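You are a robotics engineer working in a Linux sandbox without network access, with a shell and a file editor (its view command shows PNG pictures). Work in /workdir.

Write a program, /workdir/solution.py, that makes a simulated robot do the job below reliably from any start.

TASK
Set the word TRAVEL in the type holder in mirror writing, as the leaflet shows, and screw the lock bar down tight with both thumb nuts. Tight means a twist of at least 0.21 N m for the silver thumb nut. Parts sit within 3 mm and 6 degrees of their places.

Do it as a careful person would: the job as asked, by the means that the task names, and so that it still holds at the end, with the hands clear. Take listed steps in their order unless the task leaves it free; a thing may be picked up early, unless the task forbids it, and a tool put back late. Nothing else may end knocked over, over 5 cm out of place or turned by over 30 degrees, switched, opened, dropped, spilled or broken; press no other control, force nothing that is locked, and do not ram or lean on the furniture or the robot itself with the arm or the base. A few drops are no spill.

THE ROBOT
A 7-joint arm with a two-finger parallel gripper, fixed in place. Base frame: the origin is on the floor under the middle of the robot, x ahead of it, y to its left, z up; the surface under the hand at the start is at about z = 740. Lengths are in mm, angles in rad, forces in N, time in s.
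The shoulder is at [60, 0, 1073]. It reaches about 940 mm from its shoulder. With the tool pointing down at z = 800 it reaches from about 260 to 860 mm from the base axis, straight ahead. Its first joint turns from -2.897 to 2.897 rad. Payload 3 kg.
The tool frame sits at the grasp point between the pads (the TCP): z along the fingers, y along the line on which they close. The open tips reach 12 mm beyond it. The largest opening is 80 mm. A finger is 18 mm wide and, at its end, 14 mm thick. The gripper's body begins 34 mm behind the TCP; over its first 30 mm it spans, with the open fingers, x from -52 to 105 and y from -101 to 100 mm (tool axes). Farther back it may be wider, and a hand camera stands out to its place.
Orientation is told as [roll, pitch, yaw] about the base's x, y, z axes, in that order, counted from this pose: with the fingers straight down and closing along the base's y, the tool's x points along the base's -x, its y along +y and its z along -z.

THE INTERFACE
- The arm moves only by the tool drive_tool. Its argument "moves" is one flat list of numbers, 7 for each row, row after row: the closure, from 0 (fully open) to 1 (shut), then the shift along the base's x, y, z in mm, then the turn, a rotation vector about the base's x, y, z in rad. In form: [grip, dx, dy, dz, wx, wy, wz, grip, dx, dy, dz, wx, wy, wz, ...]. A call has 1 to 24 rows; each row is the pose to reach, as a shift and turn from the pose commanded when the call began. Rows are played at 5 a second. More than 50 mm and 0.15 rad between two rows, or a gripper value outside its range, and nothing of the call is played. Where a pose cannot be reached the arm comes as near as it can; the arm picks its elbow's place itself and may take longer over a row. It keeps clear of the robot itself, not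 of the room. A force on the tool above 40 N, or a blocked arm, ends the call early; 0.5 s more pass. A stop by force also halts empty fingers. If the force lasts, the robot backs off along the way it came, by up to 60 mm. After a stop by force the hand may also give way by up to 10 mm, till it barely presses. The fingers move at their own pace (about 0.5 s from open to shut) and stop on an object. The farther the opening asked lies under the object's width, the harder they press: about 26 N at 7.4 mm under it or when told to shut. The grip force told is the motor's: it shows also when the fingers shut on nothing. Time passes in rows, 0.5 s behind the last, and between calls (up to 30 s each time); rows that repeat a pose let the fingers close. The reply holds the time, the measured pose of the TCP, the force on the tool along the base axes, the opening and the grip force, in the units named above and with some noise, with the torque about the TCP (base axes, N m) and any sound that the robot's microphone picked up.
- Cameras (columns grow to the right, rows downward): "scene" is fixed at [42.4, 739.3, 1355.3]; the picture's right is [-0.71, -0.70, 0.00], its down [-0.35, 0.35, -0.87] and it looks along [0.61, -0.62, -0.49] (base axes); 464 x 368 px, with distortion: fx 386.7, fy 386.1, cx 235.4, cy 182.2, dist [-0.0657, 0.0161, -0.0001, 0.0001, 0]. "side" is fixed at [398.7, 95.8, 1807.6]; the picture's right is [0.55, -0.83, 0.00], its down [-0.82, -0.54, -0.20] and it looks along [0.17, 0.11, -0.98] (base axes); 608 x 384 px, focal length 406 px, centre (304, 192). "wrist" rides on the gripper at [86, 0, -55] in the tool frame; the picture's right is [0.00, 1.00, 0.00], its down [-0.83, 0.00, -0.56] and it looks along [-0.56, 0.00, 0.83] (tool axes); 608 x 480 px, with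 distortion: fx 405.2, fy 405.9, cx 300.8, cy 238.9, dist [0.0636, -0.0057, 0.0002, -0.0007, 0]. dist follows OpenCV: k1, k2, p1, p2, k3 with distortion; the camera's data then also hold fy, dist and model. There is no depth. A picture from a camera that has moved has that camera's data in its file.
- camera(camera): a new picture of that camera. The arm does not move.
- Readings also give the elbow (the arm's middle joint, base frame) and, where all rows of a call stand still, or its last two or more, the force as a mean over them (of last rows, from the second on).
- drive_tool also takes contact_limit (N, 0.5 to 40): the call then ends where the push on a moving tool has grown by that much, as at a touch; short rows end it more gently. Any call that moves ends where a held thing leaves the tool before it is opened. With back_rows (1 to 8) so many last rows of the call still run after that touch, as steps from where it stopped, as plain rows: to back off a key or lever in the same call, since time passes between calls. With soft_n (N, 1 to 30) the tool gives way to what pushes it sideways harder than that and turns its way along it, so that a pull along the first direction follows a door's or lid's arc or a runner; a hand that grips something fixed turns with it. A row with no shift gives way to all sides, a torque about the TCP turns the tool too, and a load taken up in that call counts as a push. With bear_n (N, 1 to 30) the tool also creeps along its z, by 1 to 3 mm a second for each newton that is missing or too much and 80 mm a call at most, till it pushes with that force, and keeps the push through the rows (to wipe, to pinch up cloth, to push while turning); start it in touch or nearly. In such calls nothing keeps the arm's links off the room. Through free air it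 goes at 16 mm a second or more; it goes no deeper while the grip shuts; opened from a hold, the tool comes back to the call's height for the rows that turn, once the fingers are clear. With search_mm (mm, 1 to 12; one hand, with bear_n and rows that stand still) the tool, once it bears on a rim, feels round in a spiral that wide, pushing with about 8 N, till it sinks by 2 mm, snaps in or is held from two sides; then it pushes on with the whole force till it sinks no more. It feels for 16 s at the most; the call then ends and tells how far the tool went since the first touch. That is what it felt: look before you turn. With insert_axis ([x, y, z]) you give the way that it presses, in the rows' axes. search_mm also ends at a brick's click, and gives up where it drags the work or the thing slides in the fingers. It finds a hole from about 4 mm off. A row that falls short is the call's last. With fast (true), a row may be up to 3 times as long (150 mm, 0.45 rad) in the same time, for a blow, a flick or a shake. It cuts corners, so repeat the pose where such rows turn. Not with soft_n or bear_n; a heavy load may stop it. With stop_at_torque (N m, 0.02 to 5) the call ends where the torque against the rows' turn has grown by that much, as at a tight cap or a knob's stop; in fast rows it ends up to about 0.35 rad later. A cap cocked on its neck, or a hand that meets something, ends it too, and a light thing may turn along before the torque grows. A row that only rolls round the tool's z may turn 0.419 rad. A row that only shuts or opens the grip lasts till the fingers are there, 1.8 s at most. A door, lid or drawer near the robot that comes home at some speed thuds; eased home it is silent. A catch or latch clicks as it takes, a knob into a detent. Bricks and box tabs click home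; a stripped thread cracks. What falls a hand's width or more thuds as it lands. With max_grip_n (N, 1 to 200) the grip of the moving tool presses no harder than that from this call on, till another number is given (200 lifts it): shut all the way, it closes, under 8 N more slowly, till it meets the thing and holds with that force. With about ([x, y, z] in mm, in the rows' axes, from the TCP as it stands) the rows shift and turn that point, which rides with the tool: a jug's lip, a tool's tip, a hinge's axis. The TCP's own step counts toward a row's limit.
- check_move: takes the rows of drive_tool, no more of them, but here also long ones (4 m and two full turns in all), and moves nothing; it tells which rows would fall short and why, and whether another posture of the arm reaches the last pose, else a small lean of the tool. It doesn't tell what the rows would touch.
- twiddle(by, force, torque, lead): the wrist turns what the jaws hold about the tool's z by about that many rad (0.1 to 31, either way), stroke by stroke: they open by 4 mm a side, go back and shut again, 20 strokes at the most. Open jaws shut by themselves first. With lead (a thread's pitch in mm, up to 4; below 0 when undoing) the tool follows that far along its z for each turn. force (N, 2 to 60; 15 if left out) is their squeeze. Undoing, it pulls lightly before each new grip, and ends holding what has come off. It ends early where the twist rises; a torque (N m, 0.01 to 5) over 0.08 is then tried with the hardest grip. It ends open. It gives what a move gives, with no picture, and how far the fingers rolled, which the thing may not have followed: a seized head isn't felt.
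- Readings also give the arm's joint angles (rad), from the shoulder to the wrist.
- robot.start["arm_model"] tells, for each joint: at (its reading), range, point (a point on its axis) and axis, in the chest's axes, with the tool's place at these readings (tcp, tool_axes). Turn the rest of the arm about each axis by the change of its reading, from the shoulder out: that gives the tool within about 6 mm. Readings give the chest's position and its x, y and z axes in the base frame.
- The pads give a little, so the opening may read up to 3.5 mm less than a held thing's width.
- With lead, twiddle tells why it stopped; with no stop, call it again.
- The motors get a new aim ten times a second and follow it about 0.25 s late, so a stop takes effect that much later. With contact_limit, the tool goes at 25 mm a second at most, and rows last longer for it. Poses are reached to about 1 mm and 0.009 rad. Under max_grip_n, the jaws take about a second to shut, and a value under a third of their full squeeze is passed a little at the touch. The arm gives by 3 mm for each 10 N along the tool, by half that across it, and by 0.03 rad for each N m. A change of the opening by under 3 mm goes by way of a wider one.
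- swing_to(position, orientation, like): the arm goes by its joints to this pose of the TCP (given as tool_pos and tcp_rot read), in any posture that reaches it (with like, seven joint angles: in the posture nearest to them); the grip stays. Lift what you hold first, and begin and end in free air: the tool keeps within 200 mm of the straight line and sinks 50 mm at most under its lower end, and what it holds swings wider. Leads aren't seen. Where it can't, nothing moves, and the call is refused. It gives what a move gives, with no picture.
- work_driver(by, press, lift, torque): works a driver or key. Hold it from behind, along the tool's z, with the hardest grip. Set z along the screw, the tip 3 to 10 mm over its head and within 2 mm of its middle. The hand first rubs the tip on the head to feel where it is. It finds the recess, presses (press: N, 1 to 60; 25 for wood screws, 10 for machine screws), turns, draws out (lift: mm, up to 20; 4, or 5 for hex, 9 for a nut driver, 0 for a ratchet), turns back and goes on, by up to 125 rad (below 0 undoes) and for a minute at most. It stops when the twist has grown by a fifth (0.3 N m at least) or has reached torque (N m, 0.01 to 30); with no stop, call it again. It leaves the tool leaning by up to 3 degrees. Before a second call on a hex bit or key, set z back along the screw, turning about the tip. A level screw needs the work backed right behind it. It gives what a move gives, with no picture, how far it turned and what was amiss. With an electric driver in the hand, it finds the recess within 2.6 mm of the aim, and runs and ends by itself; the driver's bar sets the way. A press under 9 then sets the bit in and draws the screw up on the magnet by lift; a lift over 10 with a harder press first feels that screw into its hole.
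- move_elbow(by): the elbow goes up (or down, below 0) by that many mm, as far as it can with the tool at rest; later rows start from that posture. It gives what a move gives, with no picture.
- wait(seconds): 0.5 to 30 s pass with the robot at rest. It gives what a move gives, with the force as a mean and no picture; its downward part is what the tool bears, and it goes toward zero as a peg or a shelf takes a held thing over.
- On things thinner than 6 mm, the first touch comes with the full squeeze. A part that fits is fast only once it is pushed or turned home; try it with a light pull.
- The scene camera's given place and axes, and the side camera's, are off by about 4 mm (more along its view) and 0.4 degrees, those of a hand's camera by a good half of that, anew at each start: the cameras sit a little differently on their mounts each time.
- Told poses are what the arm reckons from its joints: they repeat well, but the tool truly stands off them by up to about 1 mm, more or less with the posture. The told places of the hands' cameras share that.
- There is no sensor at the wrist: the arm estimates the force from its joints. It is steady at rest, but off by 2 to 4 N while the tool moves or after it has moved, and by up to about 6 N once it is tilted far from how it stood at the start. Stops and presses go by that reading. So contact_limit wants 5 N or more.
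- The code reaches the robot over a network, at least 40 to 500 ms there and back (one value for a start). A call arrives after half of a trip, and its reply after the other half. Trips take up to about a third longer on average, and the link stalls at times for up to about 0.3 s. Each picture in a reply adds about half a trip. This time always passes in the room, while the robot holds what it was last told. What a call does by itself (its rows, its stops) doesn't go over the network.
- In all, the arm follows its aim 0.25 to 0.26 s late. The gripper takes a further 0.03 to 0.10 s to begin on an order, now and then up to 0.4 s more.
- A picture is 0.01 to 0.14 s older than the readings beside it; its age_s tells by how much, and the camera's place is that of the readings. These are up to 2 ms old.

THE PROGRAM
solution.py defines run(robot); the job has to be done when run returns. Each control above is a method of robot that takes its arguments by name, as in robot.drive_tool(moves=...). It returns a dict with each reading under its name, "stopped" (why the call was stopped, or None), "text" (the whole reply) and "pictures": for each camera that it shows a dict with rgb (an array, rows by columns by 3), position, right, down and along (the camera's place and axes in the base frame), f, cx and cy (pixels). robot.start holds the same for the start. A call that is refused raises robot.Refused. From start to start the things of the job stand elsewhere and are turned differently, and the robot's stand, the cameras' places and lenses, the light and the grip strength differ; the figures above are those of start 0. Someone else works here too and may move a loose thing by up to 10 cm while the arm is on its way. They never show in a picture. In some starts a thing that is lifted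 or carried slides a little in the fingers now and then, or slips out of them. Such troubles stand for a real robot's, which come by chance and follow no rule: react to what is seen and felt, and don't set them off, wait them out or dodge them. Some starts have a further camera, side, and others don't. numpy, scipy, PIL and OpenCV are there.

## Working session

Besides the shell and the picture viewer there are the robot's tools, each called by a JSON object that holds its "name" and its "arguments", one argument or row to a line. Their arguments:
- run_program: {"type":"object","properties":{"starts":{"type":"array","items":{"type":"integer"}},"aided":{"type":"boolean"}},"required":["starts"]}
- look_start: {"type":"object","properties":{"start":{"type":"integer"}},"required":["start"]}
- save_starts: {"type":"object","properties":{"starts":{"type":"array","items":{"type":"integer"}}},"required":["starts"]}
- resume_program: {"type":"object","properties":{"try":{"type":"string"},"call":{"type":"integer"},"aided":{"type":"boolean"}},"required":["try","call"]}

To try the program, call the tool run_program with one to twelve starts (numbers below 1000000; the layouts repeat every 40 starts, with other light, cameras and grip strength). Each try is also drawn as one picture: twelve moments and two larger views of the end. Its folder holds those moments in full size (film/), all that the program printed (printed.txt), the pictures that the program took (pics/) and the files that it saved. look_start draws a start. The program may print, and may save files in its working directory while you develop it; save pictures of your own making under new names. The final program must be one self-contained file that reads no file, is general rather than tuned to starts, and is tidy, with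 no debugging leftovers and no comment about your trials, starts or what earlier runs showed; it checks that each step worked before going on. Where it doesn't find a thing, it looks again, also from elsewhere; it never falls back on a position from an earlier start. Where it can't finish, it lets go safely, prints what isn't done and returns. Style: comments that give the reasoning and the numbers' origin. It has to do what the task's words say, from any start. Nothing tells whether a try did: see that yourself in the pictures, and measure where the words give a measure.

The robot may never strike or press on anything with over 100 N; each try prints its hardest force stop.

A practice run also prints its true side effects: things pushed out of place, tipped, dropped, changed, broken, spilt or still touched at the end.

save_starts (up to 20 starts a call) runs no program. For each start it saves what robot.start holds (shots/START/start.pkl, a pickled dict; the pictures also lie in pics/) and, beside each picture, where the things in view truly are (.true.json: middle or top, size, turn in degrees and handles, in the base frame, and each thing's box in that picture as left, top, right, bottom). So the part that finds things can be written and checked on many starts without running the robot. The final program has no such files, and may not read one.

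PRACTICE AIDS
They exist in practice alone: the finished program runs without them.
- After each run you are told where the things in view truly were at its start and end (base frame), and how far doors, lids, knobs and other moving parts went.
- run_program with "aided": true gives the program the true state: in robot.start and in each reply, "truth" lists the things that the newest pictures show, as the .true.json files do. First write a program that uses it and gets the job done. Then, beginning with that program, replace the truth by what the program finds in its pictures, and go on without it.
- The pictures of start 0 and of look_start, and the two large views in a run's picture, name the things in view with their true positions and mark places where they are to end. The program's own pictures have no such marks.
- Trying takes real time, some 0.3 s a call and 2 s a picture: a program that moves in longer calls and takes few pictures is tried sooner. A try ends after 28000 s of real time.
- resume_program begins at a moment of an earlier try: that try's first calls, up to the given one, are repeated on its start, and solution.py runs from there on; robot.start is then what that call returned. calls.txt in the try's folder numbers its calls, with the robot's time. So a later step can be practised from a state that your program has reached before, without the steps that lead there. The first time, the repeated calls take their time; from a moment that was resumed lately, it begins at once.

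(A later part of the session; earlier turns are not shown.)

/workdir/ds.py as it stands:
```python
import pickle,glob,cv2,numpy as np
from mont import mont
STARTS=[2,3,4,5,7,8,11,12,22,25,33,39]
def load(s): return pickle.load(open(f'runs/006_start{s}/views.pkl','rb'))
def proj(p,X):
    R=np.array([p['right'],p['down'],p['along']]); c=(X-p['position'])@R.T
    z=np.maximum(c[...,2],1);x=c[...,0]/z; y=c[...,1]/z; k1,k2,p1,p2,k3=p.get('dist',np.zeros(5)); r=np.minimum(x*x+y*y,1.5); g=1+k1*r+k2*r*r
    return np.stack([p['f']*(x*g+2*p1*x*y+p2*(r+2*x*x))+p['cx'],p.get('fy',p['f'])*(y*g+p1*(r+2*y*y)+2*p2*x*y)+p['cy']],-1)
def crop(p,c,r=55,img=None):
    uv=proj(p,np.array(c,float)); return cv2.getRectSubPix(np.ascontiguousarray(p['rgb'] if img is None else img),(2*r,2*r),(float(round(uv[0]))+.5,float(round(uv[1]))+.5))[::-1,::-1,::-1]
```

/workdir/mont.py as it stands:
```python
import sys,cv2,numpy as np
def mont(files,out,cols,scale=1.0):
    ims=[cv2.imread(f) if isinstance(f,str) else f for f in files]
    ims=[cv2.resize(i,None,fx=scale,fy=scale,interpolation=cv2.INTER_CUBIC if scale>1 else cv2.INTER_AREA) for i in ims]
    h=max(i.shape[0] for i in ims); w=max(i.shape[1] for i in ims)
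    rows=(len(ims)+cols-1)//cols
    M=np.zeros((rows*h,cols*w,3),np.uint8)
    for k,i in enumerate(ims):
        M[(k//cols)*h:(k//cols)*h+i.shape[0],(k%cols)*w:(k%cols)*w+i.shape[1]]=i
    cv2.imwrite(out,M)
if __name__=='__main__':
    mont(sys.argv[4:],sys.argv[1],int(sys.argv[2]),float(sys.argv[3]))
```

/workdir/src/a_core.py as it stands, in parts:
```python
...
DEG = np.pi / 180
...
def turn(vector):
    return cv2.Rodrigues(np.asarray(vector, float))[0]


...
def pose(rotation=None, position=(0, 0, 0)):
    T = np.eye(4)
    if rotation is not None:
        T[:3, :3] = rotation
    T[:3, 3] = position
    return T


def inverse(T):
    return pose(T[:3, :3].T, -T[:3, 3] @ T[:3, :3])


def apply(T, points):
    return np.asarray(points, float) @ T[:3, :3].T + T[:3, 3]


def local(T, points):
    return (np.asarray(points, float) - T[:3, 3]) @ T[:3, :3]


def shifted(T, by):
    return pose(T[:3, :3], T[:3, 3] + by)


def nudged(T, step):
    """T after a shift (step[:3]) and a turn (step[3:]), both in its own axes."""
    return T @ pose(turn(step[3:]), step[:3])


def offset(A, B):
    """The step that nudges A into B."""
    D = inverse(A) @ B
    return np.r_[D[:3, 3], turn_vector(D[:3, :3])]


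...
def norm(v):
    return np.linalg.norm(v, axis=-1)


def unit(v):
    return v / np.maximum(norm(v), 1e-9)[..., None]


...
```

View /workdir/v/a.png

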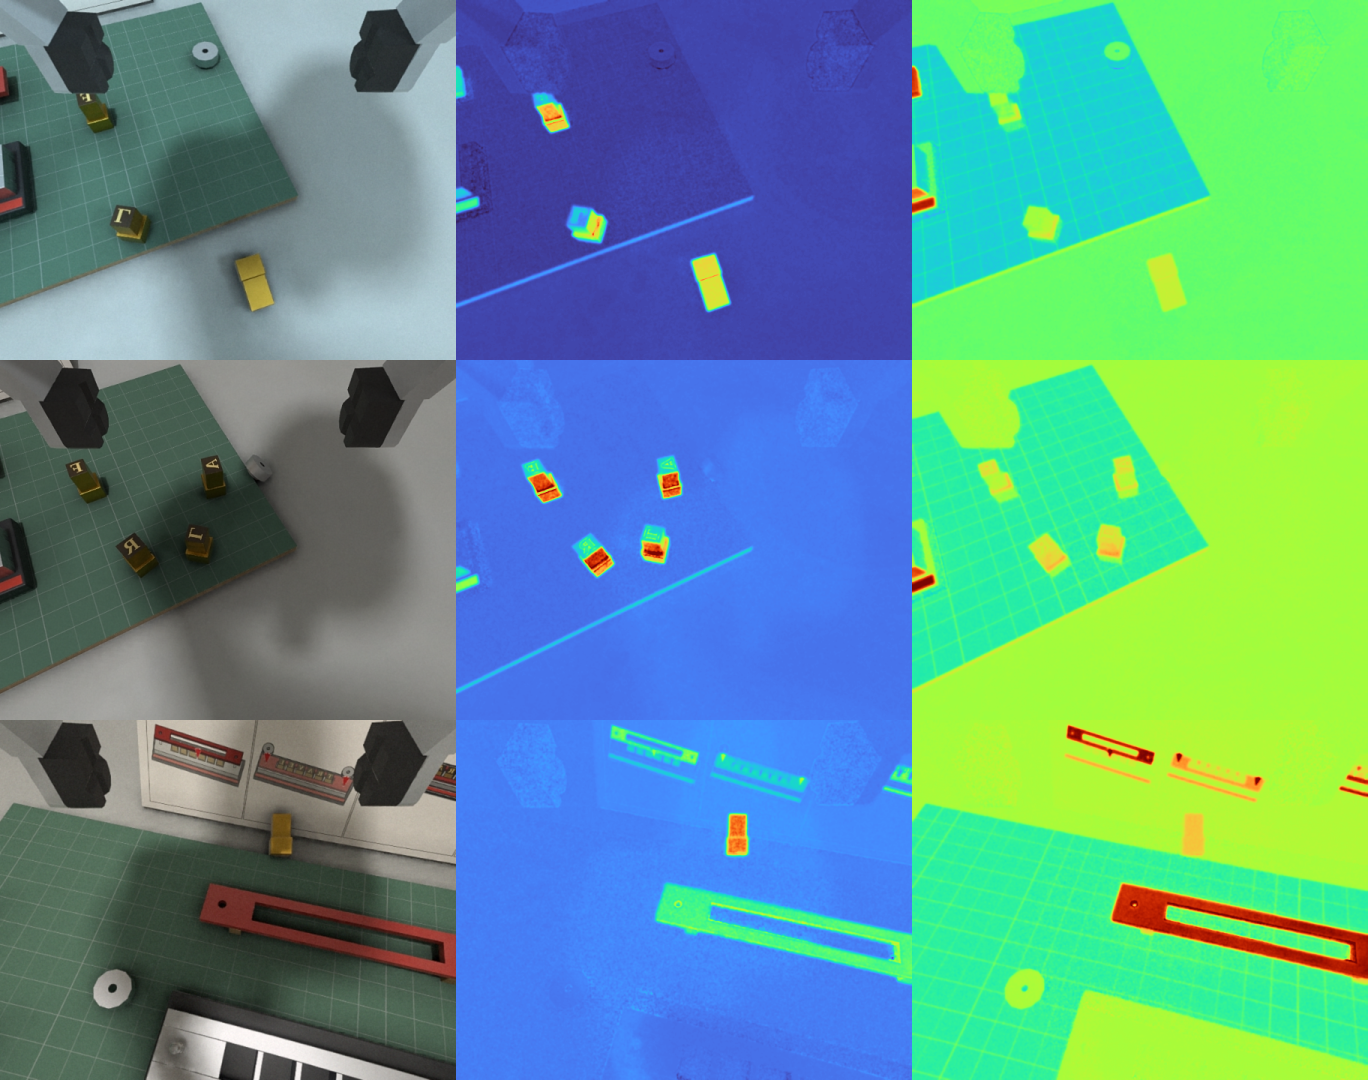

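View /workdir/v/b.png

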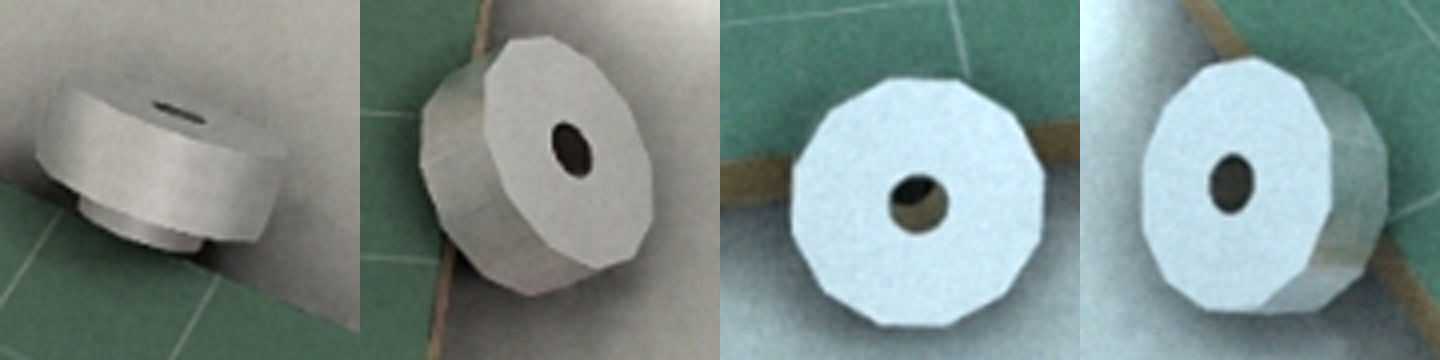

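```bash
cd /workdir; cat > src/b_shapes.py <<'E'


# ---------------------------------------------------------------- shapes

def box(xs, ys, zs):
    """A box as (pose of its middle, half sizes); one number stands for the span from -it to it."""
    low, high = np.array([(-s, s) if np.isscalar(s) else s for s in (xs, ys, zs)], float).T
    return pose(None, (low + high) / 2), abs(high - low) / 2


def placed(T, boxes, grow=0.0):
    return [(T @ middle, half + grow) for middle, half in boxes]


def distance_to(boxes, points):
    """Distance from each point to the nearest box, below zero inside one."""
    nearest = np.full(points.shape[:-1], np.inf)
    for middle, half in boxes:
        out = abs(local(middle, points)) - half
        nearest = np.minimum(nearest, norm(np.maximum(out, 0)) + np.minimum(out.max(-1), 0))
    return nearest


def hidden(boxes, points, eye):
    """Which points have a box between them and the eye."""
    result = np.zeros(points.shape[:-1], bool)
    for middle, half in boxes:
        start = local(middle, eye)
        ray = local(middle, points) - start + 1e-9
        a, b = (-half - start) / ray, (half - start) / ray
        enter, leave = np.minimum(a, b).max(-1), np.maximum(a, b).min(-1)
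        result |= (enter < leave) & (enter < 1) & (leave > 0)
    return result


def skin(boxes, spacing):
    """Points spread over the surfaces of boxes, corners and edges included."""
    clouds = []
    for middle, half in boxes:
        ticks = [np.linspace(-1, 1, int(np.ceil(2 * h / spacing)) + 1) for h in half]
        points = np.array(list(itertools.product(*ticks)))
        clouds.append(apply(middle, points[abs(points).max(1) == 1] * half))
    return np.concatenate(clouds)


def rectangle(half_x, half_y, x=0.0):
    return np.array([(-1, -1), (1, -1), (1, 1), (-1, 1)]) * (half_x, half_y) + (x, 0)


def polygon(radius, sides, x=0.0):
    angles = (np.arange(sides) + 0.5) * 2 * np.pi / sides
    return radius * np.c_[np.cos(angles), np.sin(angles)] + (x, 0)


def rim(outline, z, up=1):
    """Edges round a level face, as (end, end, normal, normal, seen only in outline)."""
    corners = np.c_[outline, np.full(len(outline), z)]
    return [(a, b, up * Z, unit(np.cross(b - a, Z)), False)
            for a, b in zip(corners, np.roll(corners, -1, 0))]


def hole(outline, z, up=1):
    return [(a, b, face, face, False) for a, b, face, _, _ in rim(outline, z, up)]


def uprights(outline, low, high, rounded=False):
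    sides = rim(outline, low)
    return [(after[0], after[0] + (high - low) * Z, before[3], after[3], rounded)
            for before, after in zip(sides[-1:] + sides[:-1], sides)]


def prism(outline, low, high, rounded=False):
    return rim(outline, low, -1) + uprights(outline, low, high, rounded) + rim(outline, high)


class Shape:
    """Boxes that a thing fills, boxes that surely hide what is behind, and points on its edges."""

    def __init__(self, boxes, edges, spacing, opaque=None):
        self.boxes = boxes
        self.opaque = boxes if opaque is None else opaque
        rows = []
        for a, b, first, second, rounded in edges:
            count = max(1, round(norm(b - a) / spacing))
            rows += [(a + (b - a) * (k + 1) / (count + 1), unit(b - a), first, second, rounded)
                     for k in range(count)]
        self.points, self.tangents, self.first, self.second, self.rounded = map(np.array, zip(*rows))
        self.skin = skin(boxes, 6)
        self.middle = (self.skin.min(0) + self.skin.max(0)) / 2
E
cat > src/d_vision.py <<'E'


# ---------------------------------------------------------------- pictures

def sample(image, pixels):
    flat = np.ascontiguousarray(pixels, np.float32).reshape(-1, 2)
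    count = len(flat)
    # OpenCV takes at most 32767 rows or columns, so the points are laid out in rows of 1024.
    rows = np.pad(flat, ((0, 1024 - count % 1024), (0, 0))).reshape(-1, 1024, 2)
    values = cv2.remap(image, rows, None, cv2.INTER_LINEAR, borderMode=cv2.BORDER_REPLICATE)
    return values.reshape((-1,) + image.shape[2:])[:count].reshape(pixels.shape[:-1] + image.shape[2:])


def ramp(value, low, high):
    return np.clip((value - low) / (high - low), 0, 1)


def told_pose(picture):
    axes = np.array([picture["right"], picture["down"], picture["along"]]).T
    return pose(Rotation.from_matrix(axes).as_matrix(), picture["position"])


class View:
    """A picture with its camera, its colour maps and the fingers that stand in it."""

    def __init__(self, picture, correction=np.eye(4), fingers=()):
        self.told = told_pose(picture)
        self.camera = self.told @ correction
        self.fingers = list(fingers)
        self.focal = np.array([picture["f"], picture.get("fy", picture["f"])])
        self.centre = np.array([picture["cx"], picture["cy"]])
        self.lens = np.array(picture.get("dist", np.zeros(5)), float)
        self.rgb = cv2.GaussianBlur(np.asarray(picture["rgb"], np.float32), (0, 0), 0.7)
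        self.size = np.array(self.rgb.shape[1::-1])
        self.grey = self.rgb.mean(2)
        # Log ratios of the channels hardly change in the hand's shadow. Board and bench are
        # equally yellow and fill most of a picture, so the median gives the colour cast.
        r, g, b = np.moveaxis(np.log(self.rgb + 4), 2, 0)
        cast = np.clip(np.median((r + g) / 2 - b), -0.25, 0.3)
        self.redness = r - g
        # Brass reads 1.0 to 1.6 on this scale, wood and the types' faces up to 0.5.
        self.brass = ramp(np.minimum(r, g) - b - cast, 0.45, 0.75).astype(np.float32)

    @property
    def eye(self):
        return self.camera[:3, 3]

    def project(self, points, camera=None):
        seen = local(self.camera if camera is None else camera, points)
        x, y = np.moveaxis(seen[..., :2] / np.maximum(seen[..., 2:], 1), -1, 0)
        k1, k2, p1, p2, k3 = self.lens
        r2 = np.minimum(x * x + y * y, 1.5)  # the lens model folds back far outside the picture
        bend = 1 + r2 * (k1 + r2 * (k2 + r2 * k3))
        bent = np.stack([x * bend + 2 * p1 * x * y + p2 * (r2 + 2 * x * x),
                         y * bend + 2 * p2 * x * y + p1 * (r2 + 2 * y * y)], -1)
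        return np.where(seen[..., 2:] > 1, bent * self.focal + self.centre, -1e3).clip(-1e4, 1e4)

    def rays(self, pixels):
        flat = (np.reshape(pixels, (-1, 1, 2)) - self.centre) / self.focal
        straight = cv2.undistortPoints(flat, np.eye(3), self.lens)[:, 0]
        return unit(np.c_[straight, np.ones(len(straight))]) @ self.camera[:3, :3].T

    def on_level(self, pixels, z):
        rays = self.rays(pixels)
        return self.eye + rays * ((z - self.eye[2]) / np.minimum(rays[:, 2:], -1e-3))

    def scale(self, point):
        """Pixels per mm at a point."""
        return self.focal[0] / max(local(self.camera, point)[2], 1)

    def shows(self, points, blockers=(), margin=4):
        pixels = self.project(points)
        inside = ((pixels > margin) & (pixels < self.size - 1 - margin)).all(-1)
        return inside & ~hidden(self.fingers + list(blockers), points, self.eye)


def match_edges(shape, T, view, blockers, reach):
    """Pair a shape's visible edge points with the nearest strong colour step across them.

    Gives the points, the pixels found, the edges' normals in the picture and weights from 0 to 1.
    """
    eye = local(T, view.eye)
    sight = unit(eye - shape.points)
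    first, second = (sight * shape.first).sum(1) > 0.03, (sight * shape.second).sum(1) > 0.03
    keep = np.where(shape.rounded, first ^ second, first | second)
    keep &= ~hidden(placed(np.eye(4), shape.opaque, -0.05), shape.points, eye)
    keep &= view.shows(apply(T, shape.points), blockers)
    points = shape.points[keep]
    pixels = view.project(apply(T, points))
    along = unit(view.project(apply(T, points + 0.5 * shape.tangents[keep])) - pixels)
    normals = along[:, ::-1] * (1, -1)

    steps = np.arange(-reach - 1, reach + 1.1, 0.5)
    line = pixels[:, None] + steps[:, None] * normals[:, None]
    colours = sum(sample(view.rgb, line + k * along[:, None]) for k in (-1.5, 0, 1.5)) / 3
    slope = colours[:, 2:] - colours[:, :-2]
    # A change of hue counts threefold: shadows and the board's grid only change the brightness.
    strength = norm(3 * slope - 2 * slope.mean(2, keepdims=True))
    left, middle, right = strength[:, :-2], strength[:, 1:-1], strength[:, 2:]
    peak = (middle >= left) & (middle > right)
    where = steps[2:-2] + peak * 0.25 * (right - left) / np.maximum(2 * middle - left - right, 1e-6)
    contrast = middle / (colours[:, 2:-2].mean(2) + 40)
    merit = peak * np.sqrt(np.minimum(contrast, 0.4)) * np.exp(-(where / reach) ** 2)
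    best = np.arange(len(points)), merit.argmax(1)
    weights = peak[best] * ramp(contrast[best], 0.03, 0.12)
    return points, pixels + where[best][:, None] * normals, normals, weights


def misses(match, T, view, camera=None):
    points, found, normals, _ = match
    return ((view.project(apply(T, points), camera) - found) * normals).sum(1)


def robust_step(errors, weights, priors, count, spread):
    """Gauss-Newton on pixel errors, with Cauchy weights against wrong pairs."""
    step = np.zeros(count)
    for _ in range(2):
        both = np.r_[errors(step), priors(step)]
        slopes = np.array([np.r_[errors(step + d), priors(step + d)] - both
                           for d in 1e-4 * np.eye(count)]).T / 1e-4
        trust = np.ones(len(both))
        trust[:len(weights)] = weights / (1 + (both[:len(weights)] / spread) ** 2)
        step -= np.linalg.solve(slopes.T * trust @ slopes, slopes.T * trust @ both)
    return step


FREE = np.array([20, 20, 20, 0.5, 0.5, 0.5])
LEVEL = np.array([20, 20, 0.3, 0.001, 0.001, 0.5])  # resting flat at a known height


def fit(shape, T, views, blockers=(), slack=FREE, prior=None, reaches=(6, 4, 2.5, 1.5)):
    """Pull a pose onto the edges in the views. Gives it with the share of edges that agree.

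    slack tells how far the pose may be off the prior, in its own axes.
    """
    prior = T if prior is None else prior
    for reach in reaches:
        pairs = [(match_edges(shape, T, view, blockers, reach), view) for view in views]
        weights = np.concatenate([match[3] for match, _ in pairs])
        if len(weights) < 12:
            return T, 0.0

        def errors(step):
            moved = nudged(T, step)
            return np.concatenate([misses(match, moved, view) for match, view in pairs])

        T = nudged(T, robust_step(errors, weights, lambda step: offset(prior, nudged(T, step)) / slack,
                                  6, reach / 3))
    return T, float(np.mean(weights * (abs(errors(np.zeros(6))) < 1)))
E
cat > dims.py <<'E'
for f in 'a_core b_shapes d_vision'.split(): exec(open(f'src/{f}.py').read())
from ds import *
np.set_printoptions(precision=3,suppress=True,linewidth=170)
DOWN=np.diag([-1.,1,-1])
def fingers(w):
    return [b for s in (-1,1) for b in (box(9,(s*w/2,s*(w/2+14)),(-8,12)),box(10,(s*(w/2+6),s*(w/2+26)),(-34,-6)))]
def mk(v):
    d=v[2]; T=pose(Rotation.from_euler('xyz',d['tcp_rot']).as_matrix()@DOWN,d['tool_pos'])
    w=View(v[1],fingers=placed(T,fingers(d['gripper_width']),3)); w.tool=T; w.truth=v[3]; w.tag=v[0]; return w
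def holder(d=np.zeros(8)):
    e=rim(rectangle(115+d[0],21+d[1]),28)
    for k in range(6): e+=hole(rectangle(10.5+d[2],10.5+d[3],(k-2.5)*(24.5+d[4])),28)
    for s in (-1,1): e+=uprights(polygon(3+d[6],24,s*(100+d[5])),30,50,True)
    e+=rim(rectangle(120,35),14+d[7])
    return Shape([box(115,21,(0,27.9))],e,3.3)
def truepose(t): return pose(turn(Z*t['yaw']*DEG),[*t['centre'][:2],t['foot_top_z'][0]])
def draw(view,shape,T,bl=(),s=2,im=None):
    m=match_edges(shape,T,view,bl,1.5)
    if im is None: im=cv2.resize(np.clip(view.rgb*1.3,0,255).astype('u1')[...,::-1],None,fx=s,fy=s,interpolation=cv2.INTER_CUBIC)
    for p,w,e in zip(view.project(apply(T,m[0])),m[3],misses(m,T,view)):
        cv2.circle(im,tuple(int(x) for x in (p+.5)*s*16-8),16,(0,255,0) if w>.5 and abs(e)<1 else (0,0,255),-1,cv2.LINE_AA,4)
    return im
def calib(s,free=True,builder=holder):
    V=[mk(v) for v in load(s)]; C=V[:5]
    H=H0=truepose([t for t in V[4].truth if t['name']=='type holder'][0])
    c=np.zeros(6); d=np.zeros(8); o=np.zeros((5,3)); S0=builder()
    dP=np.array([(builder(e*1e-3).points-S0.points)/1e-3 for e in np.eye(8)])
    for w in C: w.T=fit(S0,H0,[w],reaches=(10,6,4,2.5,1.5,1.5))[0]
    M=[match_edges(S0,w.T,w,(),1.5) for w in C]
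    idx=[[np.argmin(norm(S0.points-p)) for p in m[0]] for m in M]
    x=np.zeros(35)
    def err(st):
        y=x+st
        return np.concatenate([misses((m[0]+np.tensordot(y[12:20],dP[:,i],1),)+m[1:],nudged(H0,y[6:12]),w,shifted(nudged(w.told,y[:6]),y[20+3*k:23+3*k])) for k,(m,w,i) in enumerate(zip(M,C,idx))])
    sig=np.r_[[3]*3,[.01]*3,10,10,10,.002,.002,.1,[3 if free else 1e-3]*8,[.08]*15]
    for k in range(3): x=x+robust_step(err,np.concatenate([m[3] for m in M]),lambda st:(x+st)/sig,35,(3,1,.4)[k])
    for w in V: w.camera=nudged(w.told,x[:6])
    return V,x,np.median(abs(err(0*x))),nudged(H0,x[6:12])
if __name__=='__main__':
    xs=[]
    for s in STARTS:
        V,x,e,H=calib(s); xs.append(x)
        print(s,'cam',x[:3].round(2),(x[3:6]*1e3).round(1),'H',x[6:9].round(2),(x[9:12]*1e3).round(1),'d',x[12:20].round(2),'o',abs(x[20:]).max().round(2),e.round(2))
    print(np.mean(xs,0)[:20]); print(inverse(V[0].tool)@V[0].told)
    mont([draw(w,holder(),H,s=1) for w in V[1:5]],'v/a.png',2)
E
python3 dims.py
```

```text
2 cam [ 0.31 -0.3  -1.32] [-3.1 -0.6 -3. ] H [-0.01 -0.68  1.54] [-1.7  0.1 -1.9] d [ 0.26  0.07 -0.1  -0.1   0.08  0.23  0.01 -1.48] o 0.16 0.19
3 cam [-1.96 -1.6  -8.87] [2.1 1.7 4.5] H [-0.55 -0.35  1.39] [-1.1  0.5 -2.1] d [ 0.39  0.12 -0.16 -0.12  0.1   0.46 -0.13 -1.96] o 0.09 0.34
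4 cam [ 0.47 -0.89 -4.45] [1.9 2.2 0.3] H [ 0.73 -0.38  1.9 ] [-0.5  0.4 -0.7] d [ 0.6   0.23 -0.2  -0.2   0.15  0.41  0.01 -1.13] o 0.07 0.3
5 cam [-0.83  2.91 -3.1 ] [-1.5 -1.2  5.5] H [0.28 0.35 0.26] [-0.   0.  -2.3] d [ 0.69  0.11 -0.   -0.03  0.18  0.6  -0.06 -0.64] o 0.07 0.42
7 cam [-0.8  -1.41 -0.81] [ 1.7  2.1 -0.4] H [0.01 0.59 1.21] [-1.2  1.1 -2.5] d [ 0.44  0.09 -0.07 -0.07  0.11  0.14 -0.02 -1.76] o 0.1 0.19
8 cam [-1.97 -1.89 -1.89] [-2.7 -0.8  8. ] H [-0.24  0.17  0.16] [-2.9  1.9 -4.7] d [ 0.53  0.08 -0.03 -0.    0.13  0.34 -0.02 -1.68] o 0.15 0.23
11 cam [ 0.87 -0.21  0.2 ] [1.1 1.3 2.6] H [ 0.32 -0.67  1.13] [-4.9 -0.7  2.3] d [2.39 0.47 0.08 0.12 0.5  1.61 0.06 0.85] o 0.13 0.27
12 cam [ 1.63  0.15 -4.96] [-0.5 -2.   0.3] H [0.28 0.11 1.33] [-0.4  0.4 -0.4] d [ 0.22  0.12 -0.16 -0.15  0.08  0.24  0.02 -1.48] o 0.12 0.22
22 cam [2.94 4.37 0.77] [-0.8 -3.6 -1.4] H [-0.91 -0.55  1.27] [-1.8  0.2  0.3] d [ 0.54  0.2  -0.19 -0.15  0.12  0.31 -0.05 -0.75] o 0.05 0.31
25 cam [-0.26  0.05 -1.45] [-4.5  8.2 -0.4] H [0.61 0.07 1.21] [-5.7 -0.9  1.9] d [ 1.81  0.39  0.06  0.07  0.4   1.23 -0.    0.8 ] o 0.1 0.27
33 cam [ -0.36   0.82 -12.22] [-1.3  0.6  2.4] H [-0.49 -1.21  1.42] [ 1.   0.1 -2.1] d [5.47 1.12 0.26 0.24 1.19 4.14 0.23 0.89] o 0.06 0.3
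39 cam [ 0.46  1.22 -2.37] [-6.3 -4.8  3.4] H [-1.8   0.16  0.71] [-0.2 -0.2 -1.1] d [ 0.44  0.08 -0.02 -0.    0.12  0.38 -0.03 -1.59] o 0.09 0.19
[ 0.041  0.269 -3.373 -0.001  0.     0.002 -0.147 -0.199  1.128 -0.002  0.    -0.001  1.147  0.255 -0.045 -0.034  0.265  0.842  0.002 -0.826]
[[  0.002  -0.826  -0.563  85.848]
 [  1.      0.003   0.      1.037]
 [  0.001  -0.563   0.826 -54.184]
 [  0.      0.      0.      1.   ]]
```

View /workdir/v/a.png

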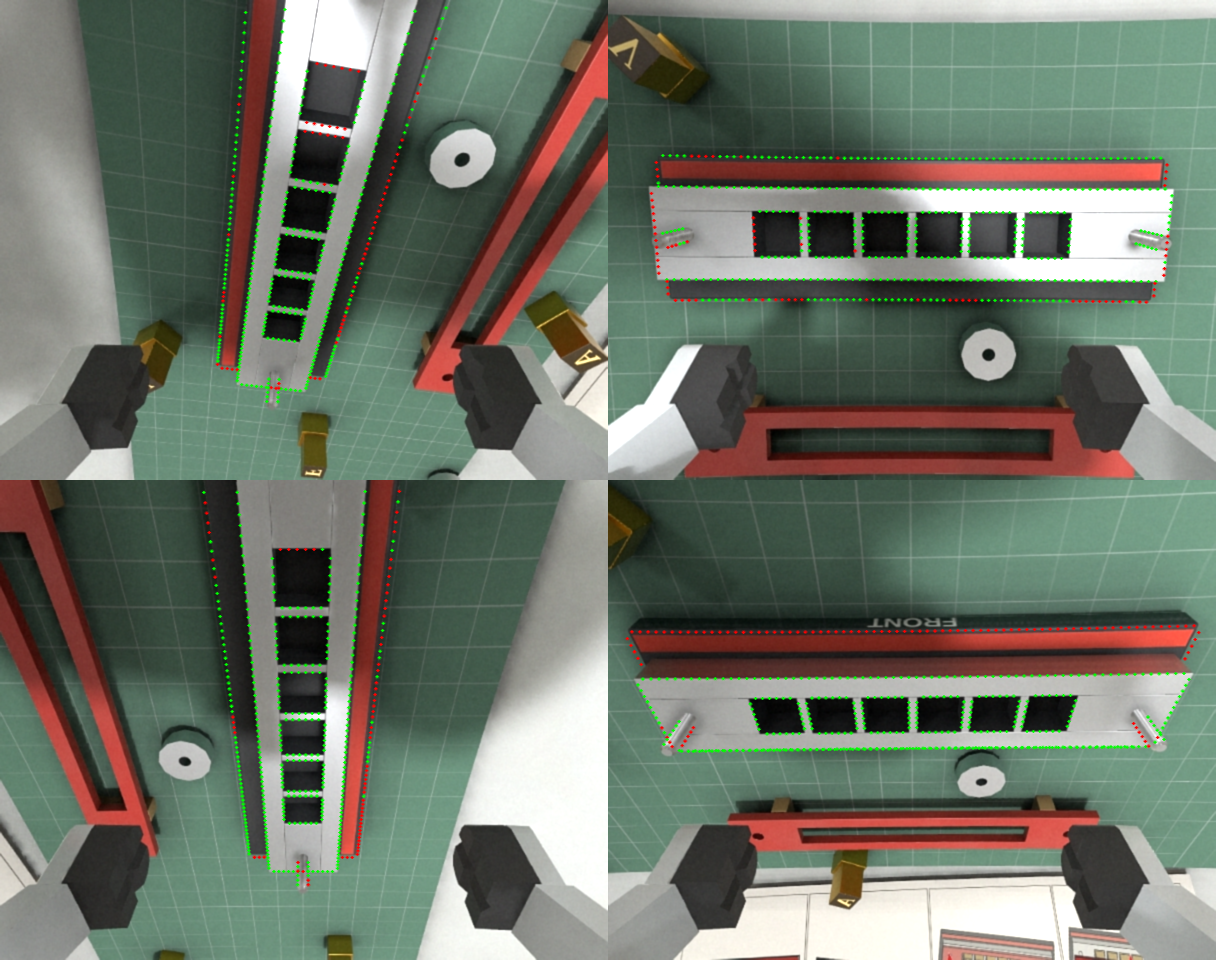

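```bash
cd /workdir; cat > dims2.py <<'E'
from dims import *
def holder2(d=np.zeros(8)):
    e=rim(rectangle(115,21+d[1]),29)
    for k in range(6): e+=hole(rectangle(10.4+d[2],10.4+d[3],(k-2.5)*(24.5)),29)
    for s in (-1,1): e+=uprights(polygon(3+d[6],24,s*(100+d[5])),31,50,True)
    return Shape([box(115,21,(0,28.9))],e,3.3)
def typ(d=np.zeros(8)):
    e=prism(rectangle(10+d[0],10+d[1]),0+d[5],15+d[2])+uprights(rectangle(9+d[3],8+d[4]),16,38)+rim(rectangle(9+d[3],8+d[4]),38+d[6])
    return Shape([box(10,10,(0,15)),box(9,8,(14,38))],e,1.37)
def nut(d=np.zeros(8)):
    e=prism(polygon(14+d[0],12),4+d[1],14+d[3],True)+hole(polygon(3.1+d[2],16),14+d[3])+rim(polygon(7+d[4],24),0,-1)+uprights(polygon(7+d[4],24),0,4,True)
    return Shape([(pose(turn(Z*k*np.pi/6),[0,0,9]),np.array([13.5,3.6,5])) for k in range(6)],e,1.37)
def bar(d=np.zeros(8)):
    e=prism(rectangle(115+d[0],17+d[1]),0+d[6],6+d[7])+hole(rectangle(73+d[2],8.5+d[3]),6+d[7])
    for s in (-1,1): e+=hole(polygon(3.5+d[4],24,s*(100+d[5])),6+d[7])
    return Shape([box(115,17,(0,6))],e,3.3)
def dimfit(builder,items,slack):
    S0=builder(); dP=np.array([(builder(e*1e-3).points-S0.points)/1e-3 for e in np.eye(8)])
    d=np.zeros(8)
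    for it in range(3):
        S=builder(); S.points=S0.points+np.tensordot(d,dP,1); S.opaque=placed(np.eye(4),S.opaque,-abs(d).max()); A=np.eye(8)*1e-3; b=np.zeros(8); qs=[]
        for T0,ws in items:
            T,q=fit(S,T0,ws,slack=slack); qs.append(q)
            if q<.5: continue
            M=[match_edges(S,T,w,(),1.5) for w in ws]; idx=[[np.argmin(norm(S.points-p)) for p in m[0]] for m in M]
            err=lambda y:np.concatenate([misses((m[0]+np.tensordot(y[6:],dP[:,i],1),)+m[1:],nudged(T,y[:6]),w) for m,w,i in zip(M,ws,idx) if len(i)])
            e=err(np.zeros(14)); J=np.array([(err(x*1e-4)-e)/1e-4 for x in np.eye(14)]).T; w=np.concatenate([m[3] for m in M])/(1+(e/.6)**2)
            N=J.T*w@J; N[:6,:6]+=np.diag(1/slack**2); g=J.T*w@e; K=N[6:,:6]@np.linalg.inv(N[:6,:6])
            A+=N[6:,6:]-K@N[:6,6:]; b+=g[6:]-K@g[:6]
        d=d-np.linalg.solve(A,b)
    print(builder.__name__,d,np.percentile(qs,[0,10,50,90]))
if __name__=='__main__':
    xs=[];ty=[];nu=[];ba=[];ALL={}
    for s in STARTS:
        V,x,e,H=calib(s,True,holder2); xs.append(x); ALL[s]=(x,H)
        print(s,'cam',x[:3].round(2),(x[3:6]*1e3).round(1),'H',x[6:9].round(2),(x[9:12]*1e3).round(1),'d',x[[13,14,15,17,18]].round(2),'o',abs(x[20:]).max().round(2),e.round(2))
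        for w in V[13:]:
            t=min([t for t in w.truth if w.tag.endswith(t['name'])],key=lambda t:norm(w.project(np.array(t['centre']))-[304,240]))
            if t['tilt']<1: (nu if 'nut' in t['name'] else ty).append((truepose(t),[w]))
        ba.append((truepose([t for t in V[0].truth if 'bar' in t['name']][0]),[V[i] for i in (0,1,2,3,4,10,11)]))
    print(np.mean(xs,0)[:20]); pickle.dump(ALL,open('cal.pkl','wb'))
    L=np.array([9,9,.01,1e-4,1e-4,.5])
    dimfit(typ,ty,L); dimfit(nut,nu,L); dimfit(bar,ba,L)
    o=[]
    for S,it in ((typ(),ty[::9]),(nut(),nu[::4])):
        for T,ws in it:
            T2,q=fit(S,T,ws,slack=L); c=(ws[0].project(apply(T,S.middle))*3).astype(int); print(offset(T,T2)[[0,1,5]],end='')
            o.append(draw(ws[0],S,T2,s=3)[c[1]-150:c[1]+150,c[0]-150:c[0]+150])
    mont(o,'v/a.png',4)
E
python3 dims2.py
```

```text
2 cam [ 0.29 -0.3  -0.74] [-3.1 -0.5 -3. ] H [-0.01 -0.62  0.52] [-0.  -0.  -1.8] d [ 0.01 -0.03 -0.04 -0.06 -0.  ] o 0.16 0.13
3 cam [-1.82 -1.48 -7.84] [2.5 0.9 4. ] H [-0.41 -0.34  0.41] [-0.4  0.3 -1.7] d [ 0.01 -0.08 -0.08 -0.   -0.02] o 0.08 0.21
4 cam [ 0.48 -0.79 -3.25] [2.4 2.2 1.3] H [ 0.71 -0.37  0.82] [-0.4  0.6 -1.8] d [ 0.09 -0.16 -0.17 -0.15 -0.02] o 0.07 0.17
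5 cam [-0.84  2.81 -1.84] [-2.6 -1.3 -0.9] H [ 0.46  0.34 -0.54] [-1.1 -2.9  2.9] d [-0.    0.02 -0.    0.15 -0.03] o 0.06 0.2
7 cam [-0.85 -1.41  0.03] [ 1.7  2.3 -1.5] H [0.02 0.64 0.16] [ 0.7  0.8 -1.6] d [-0.01 -0.01 -0.02 -0.32 -0.02] o 0.1 0.15
8 cam [-1.96 -1.93 -0.85] [-2.6 -0.9  5.4] H [-0.2   0.17 -0.96] [-2.1  0.6 -2.6] d [-0.02  0.03  0.03 -0.06 -0.05] o 0.16 0.16
11 cam [ 0.74 -0.16  4.19] [1.7 2.  1.8] H [ 0.33 -0.58 -0.02] [-0.7 -0.7  3. ] d [ 0.   -0.04 -0.01 -0.06 -0.04] o 0.13 0.15
12 cam [ 1.65  0.18 -4.4 ] [-0.3 -2.1  1.6] H [0.26 0.11 0.29] [-0.6  1.1 -1.7] d [ 0.06 -0.09 -0.09  0.08  0.01] o 0.09 0.14
22 cam [ 2.99  0.41 -5.22] [-26.   -2.9   0.1] H [-1.07 -0.82  7.39] [ 1.3 -0.7 -2.1] d [ 0.16 -0.11 -0.08  0.45 -0.04] o 0.05 0.4
25 cam [-0.33 -0.07  1.89] [-4.3  8.6  0.1] H [ 0.62  0.19 -0.13] [-0.  -0.5  1.6] d [ 0.02 -0.02 -0.01 -0.21 -0.09] o 0.09 0.14
33 cam [-0.52  1.13 -3.37] [-0.2  1.7  0.8] H [-0.48 -1.23  0.6 ] [-0.4  0.1 -0.3] d [ 0.12 -0.15 -0.15 -0.35 -0.04] o 0.06 0.14
39 cam [ 0.49  1.29 -1.45] [-5.9 -5.   1.1] H [-1.73  0.16 -0.27] [-0.1 -1.3  1. ] d [-0.03  0.04  0.05 -0.03 -0.05] o 0.08 0.14
[ 0.027 -0.027 -1.905 -0.003  0.     0.001 -0.124 -0.195  0.69  -0.    -0.    -0.     0.     0.034 -0.051 -0.048  0.    -0.047 -0.032  0.   ]
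typ [-0.263 -0.385  2.395 -0.267 -0.232  2.723  1.654  0.   ] [0.531 0.602 0.785 0.882]
nut [ 0.109 -0.227  0.065 -0.309  0.     0.     0.     0.   ] [0.459 0.701 0.898 0.929]
bar [ 0.006  0.045  0.426  0.037 -0.25   0.014 -0.08  -0.582] [0.285 0.806 0.946 0.979]
[-0.174 -0.339  0.014][ 0.063 -0.343  0.028][-0.201 -1.226 -0.001][ 0.025 -0.127 -0.004][0.556 0.31  0.013][ 0.21   0.464 -0.004][-0.776  0.147 -0.009][-0.777 -1.028  0.011][ 0.053 -0.769 -0.018][-0.476 -0.192 -0.055][ 0.417 -0.083  0.05 ][-0.31  -1.214  0.06 ][-0.066  1.929  0.075]
```

View /workdir/v/a.png

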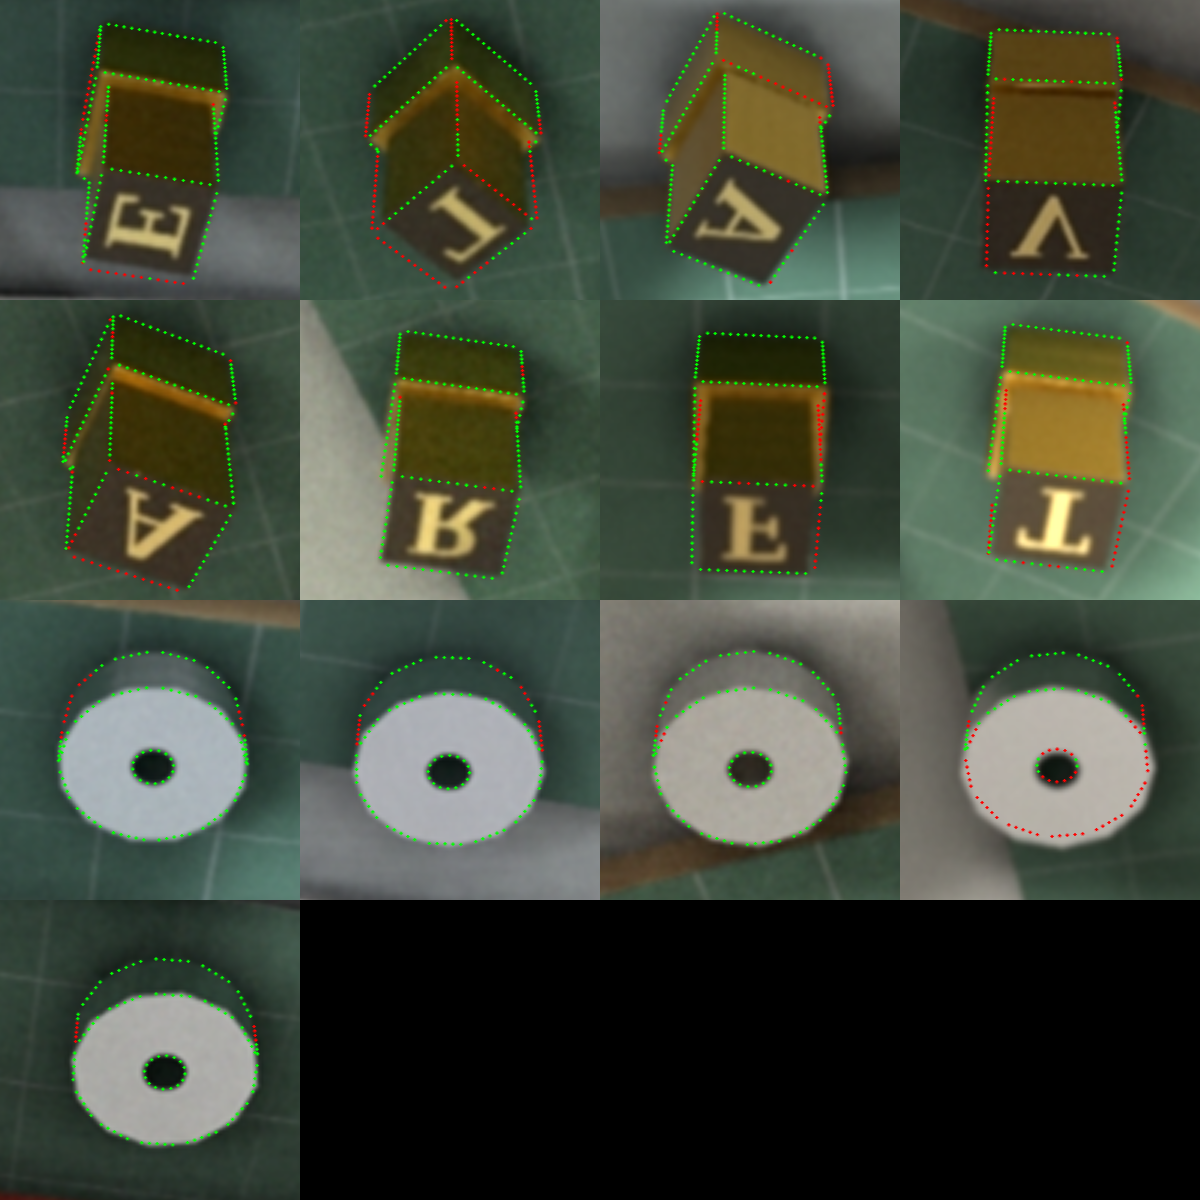

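```bash
cd /workdir; cat > dims3.py <<'E'
from dims2 import *
ALL=pickle.load(open('cal.pkl','rb'))
def typ(d=np.zeros(8)):
    e=prism(rectangle(9.8+d[0],9.8+d[1]),0,14.5+d[2])+uprights(rectangle(8.6+d[3],7.8+d[4]),16,38)+rim(rectangle(8.6+d[3],7.8+d[4]),38)
    return Shape([box(9.8,9.8,(0,14.5)),box(8.6,7.8,(10,38))],e,1.37)
ty=[];nu=[]
for s in STARTS:
    V=[mk(v) for v in load(s)]
    for w in V: w.camera=nudged(w.told,ALL[s][0][:6])
    if s==22:
        H0=truepose([t for t in V[4].truth if t['name']=='type holder'][0])
        for w,v in zip(V[:5],load(s)):
            T,q=fit(holder2(),H0,[w],reaches=(10,6,4,2.5,1.5,1.5)); print(q,offset(H0,T),(inverse(w.tool)@w.told)[:3,3],v[2]['joint angles'][3],v[1]['age_s'])
        continue
    print(s,np.mean([(inverse(w.tool)@w.told)[:3,3] for w in V],0),np.std([(inverse(w.tool)@w.told)[:3,3] for w in V],0),V[0].focal)
    for w in V[13:]:
        t=min([t for t in w.truth if w.tag.endswith(t['name'])],key=lambda t:norm(w.project(np.array(t['centre']))-[304,240]))
        if t['tilt']<1: (nu if 'nut' in t['name'] else ty).append((truepose(t),[w]))
L=np.array([9,9,.01,1e-4,1e-4,.5])
dimfit(typ,ty,L);dimfit(nut,nu,L)
E
python3 dims3.py
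```

```text
2 [ 86.265   0.303 -54.151] [0.377 0.589 0.404] [405.2 405.9]
3 [ 86.129   0.357 -54.148] [0.395 0.623 0.479] [405.2 405.9]
4 [ 86.148  -0.348 -54.159] [0.462 0.364 0.329] [405.2 405.9]
5 [ 85.691  -0.47  -54.205] [0.475 0.431 0.232] [405.2 405.9]
7 [ 85.099  -0.109 -54.289] [0.332 0.492 0.279] [405.2 405.9]
8 [ 85.034   0.55  -54.19 ] [0.396 0.335 0.279] [405.2 405.9]
11 [ 86.056  -0.807 -54.02 ] [0.47  0.464 0.24 ] [405.2 405.9]
12 [ 85.455  -0.593 -54.211] [0.375 0.253 0.181] [405.2 405.9]
0.9707784056663513 [-1.143 -0.563  7.943  0.031  0.004  0.002] [ 87.307   0.393 -53.626] 1.937 0.022
0.9798833727836609 [-3.739 -0.703  6.454  0.007 -0.023 -0.001] [ 87.474  -0.384 -53.125] 1.607 0.017
0.9793627858161926 [-1.111 -0.073  7.366  0.029  0.001 -0.001] [ 87.182   1.038 -53.465] 0.485 0.042
0.9796280264854431 [ 2.101 -0.767  6.835 -0.004  0.024 -0.001] [ 86.695  -0.214 -52.873] 1.641 0.041
0.941623866558075 [-1.105 -3.727  5.837  0.024  0.002 -0.   ] [ 86.928   0.366 -53.061] 1.834 0.025
25 [ 85.582  -0.651 -54.238] [0.433 0.462 0.266] [405.2 405.9]
33 [ 86.39   -0.037 -53.947] [0.387 0.595 0.304] [405.2 405.9]
39 [ 85.623   0.867 -54.119] [0.393 0.393 0.163] [405.2 405.9]
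typ [-0.071 -0.134  0.665  0.037  0.052  0.     0.     0.   ] [0.533 0.614 0.833 0.917]
nut [ 0.088  0.012  0.06  -0.09   0.     0.     0.     0.   ] [0.777 0.826 0.898 0.93 ]
```

```bash
cd /workdir; cat > dims4.py <<'E'
from dims2 import *
for s in STARTS:
    V=[mk(v) for v in load(s)]; S0=holder2()
    H0=truepose([t for t in V[4].truth if t['name']=='type holder'][0]); C=[];M=[]
    for w in V[:13]:
        w.T,q=fit(S0,H0,[w],reaches=(10,6,4,2.5,1.5,1.5)); m=match_edges(S0,w.T,w,(),1.5)
        if q>.75 and len(m[0])>200: C.append(w); M.append(m)
    n=16+3*len(C); f0=V[0].focal.copy(); c0=V[0].centre.copy(); l0=V[0].lens.copy()
    for free in (1e-4,1):
        x=np.zeros(n)
        def err(st):
            y=x+st
            for w in C: w.focal=f0+y[12]; w.centre=c0+y[13:15]; w.lens=l0+[y[15],0,0,0,0]
            return np.concatenate([misses(m,nudged(H0,y[6:12]),w,shifted(nudged(w.told,y[:6]),y[16+3*k:19+3*k])) for k,(m,w) in enumerate(zip(M,C))])
        sig=np.r_[[5]*3,[.02]*3,10,10,10,.0005,.0005,.1,np.array([5,5,5,.02])*free,[.3]*(n-16)]
        for k in range(4): x=x+robust_step(err,np.concatenate([m[3] for m in M]),lambda st:(x+st)/sig,n,(9,3,1,.4)[k])
        print(s,len(C),'cam',x[:3].round(1),(x[3:6]*1e3).round(1),'H',x[6:9].round(1),'K',x[12:16].round(3),'o',x[16:].std().round(2),np.median(abs(err(0*x))).round(3))
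E
python3 dims4.py
```

```text
2 7 cam [ 0.3 -0.3 -0.6] [-2.8 -0.5 -3.5] H [-0.  -0.6  0.4] K [ 0. -0. -0. -0.] o 0.1 0.133
2 7 cam [ 0.3 -0.5 -0.6] [-1.2 -0.7 -3.5] H [-0.  -0.6  0.4] K [ 0.09  -0.163 -1.011 -0.002] o 0.11 0.128
3 4 cam [-3.3 -0.3 -6.1] [4.3 0.4 5.8] H [ 1.2  1.1 -0.7] K [-0.  0.  0. -0.] o 0.08 0.181
3 4 cam [-2.9  0.1 -4.4] [7.9 1.4 5.5] H [ 1.   0.9 -0.6] K [-2.789  0.687 -0.795 -0.002] o 0.04 0.177
4 7 cam [ 0.6 -0.2 -2.6] [ 5.1  2.6 -0.6] H [ 0.4 -0.3  0.3] K [ 0. -0. -0. -0.] o 0.17 0.276
4 7 cam [ 0.5 -0.4 -2.1] [ 8.   2.1 -0.7] H [ 0.4 -0.2  0.3] K [-0.73  -0.43  -1.459 -0.004] o 0.17 0.272
5 7 cam [-0.8  1.6 -3.6] [-6.5 -2.2  3.9] H [ 0.8 -0.4  1.1] K [ 0. -0. -0.  0.] o 0.46 0.187
5 7 cam [-0.8  1.2 -5.2] [-4.  -1.8  3.5] H [ 0.7 -0.4  1.2] K [ 2.773 -0.049 -1.953  0.002] o 0.44 0.175
7 7 cam [-0.7 -1.1 -0.2] [ 2.6  1.2 -2. ] H [0.1 0.7 0.3] K [ 0. -0. -0. -0.] o 0.1 0.117
7 7 cam [-0.7 -1.1 -0.1] [ 3.4  1.1 -2. ] H [0.1 0.7 0.3] K [-0.072 -0.135 -0.464 -0.001] o 0.1 0.116
8 7 cam [-2.  -2.3 -0.9] [-5.5 -0.6  2.6] H [-0.2  0.3 -0.7] K [ 0. -0. -0. -0.] o 0.16 0.121
8 7 cam [-2.1 -2.3 -1. ] [-5.6 -1.1  2.6] H [-0.2  0.3 -0.7] K [ 0.108 -0.421  0.023 -0.   ] o 0.16 0.12
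11 7 cam [ 1.1 -0.3  4. ] [0.1 0.4 4.9] H [ 0.4 -0.5  0.3] K [ 0. -0. -0. -0.] o 0.12 0.136
11 7 cam [ 1.  -0.3  3.9] [ 0.1 -0.   5. ] H [ 0.4 -0.5  0.3] K [ 0.147 -0.331 -0.048 -0.001] o 0.11 0.134
12 7 cam [ 1.4  0.2 -4.2] [ 0.1 -0.4 -2.4] H [0.4 0.1 0.1] K [-0. -0. -0. -0.] o 0.19 0.189
12 7 cam [ 1.3  0.1 -4. ] [ 1.1 -1.  -2.4] H [0.4 0.1 0.1] K [-0.14  -0.496 -0.603 -0.003] o 0.19 0.184
22 5 cam [1.4 3.  1.2] [ 0.1 -3.4  0. ] H [ 1.  -2.2  0.4] K [-0. -0. -0.  0.] o 0.24 0.254
22 5 cam [1.4 2.7 1.5] [ 5.2 -3.7 -0.1] H [ 0.8 -2.1  0.7] K [-1.086 -0.42  -2.83  -0.001] o 0.21 0.246
25 7 cam [-0.   0.   1.8] [-4.1  7.3  1.9] H [ 0.7  0.2 -0. ] K [ 0. -0. -0. -0.] o 0.09 0.134
25 7 cam [-0.1 -0.1  1.6] [-3.9  7.1  1.9] H [0.6 0.2 0. ] K [ 0.622 -0.185 -0.352 -0.002] o 0.09 0.133
33 7 cam [-0.5  1.3 -3.3] [0.2 1.5 0.5] H [-0.4 -1.3  0.7] K [ 0. -0. -0. -0.] o 0.13 0.272
33 7 cam [-0.5  1.1 -3.3] [2.3 1.3 0.4] H [-0.4 -1.2  0.7] K [ 0.32  -0.061 -1.422 -0.004] o 0.12 0.267
39 7 cam [-0.1  0.8 -2.6] [-6.6 -4.5  2.8] H [-0.9 -0.3  0.7] K [ 0.  0. -0.  0.] o 0.42 0.127
39 7 cam [ 0.   0.6 -3.2] [-5.4 -4.1  2.8] H [-0.9 -0.3  0.7] K [ 1.27   0.469 -0.956 -0.   ] o 0.4 0.124
```

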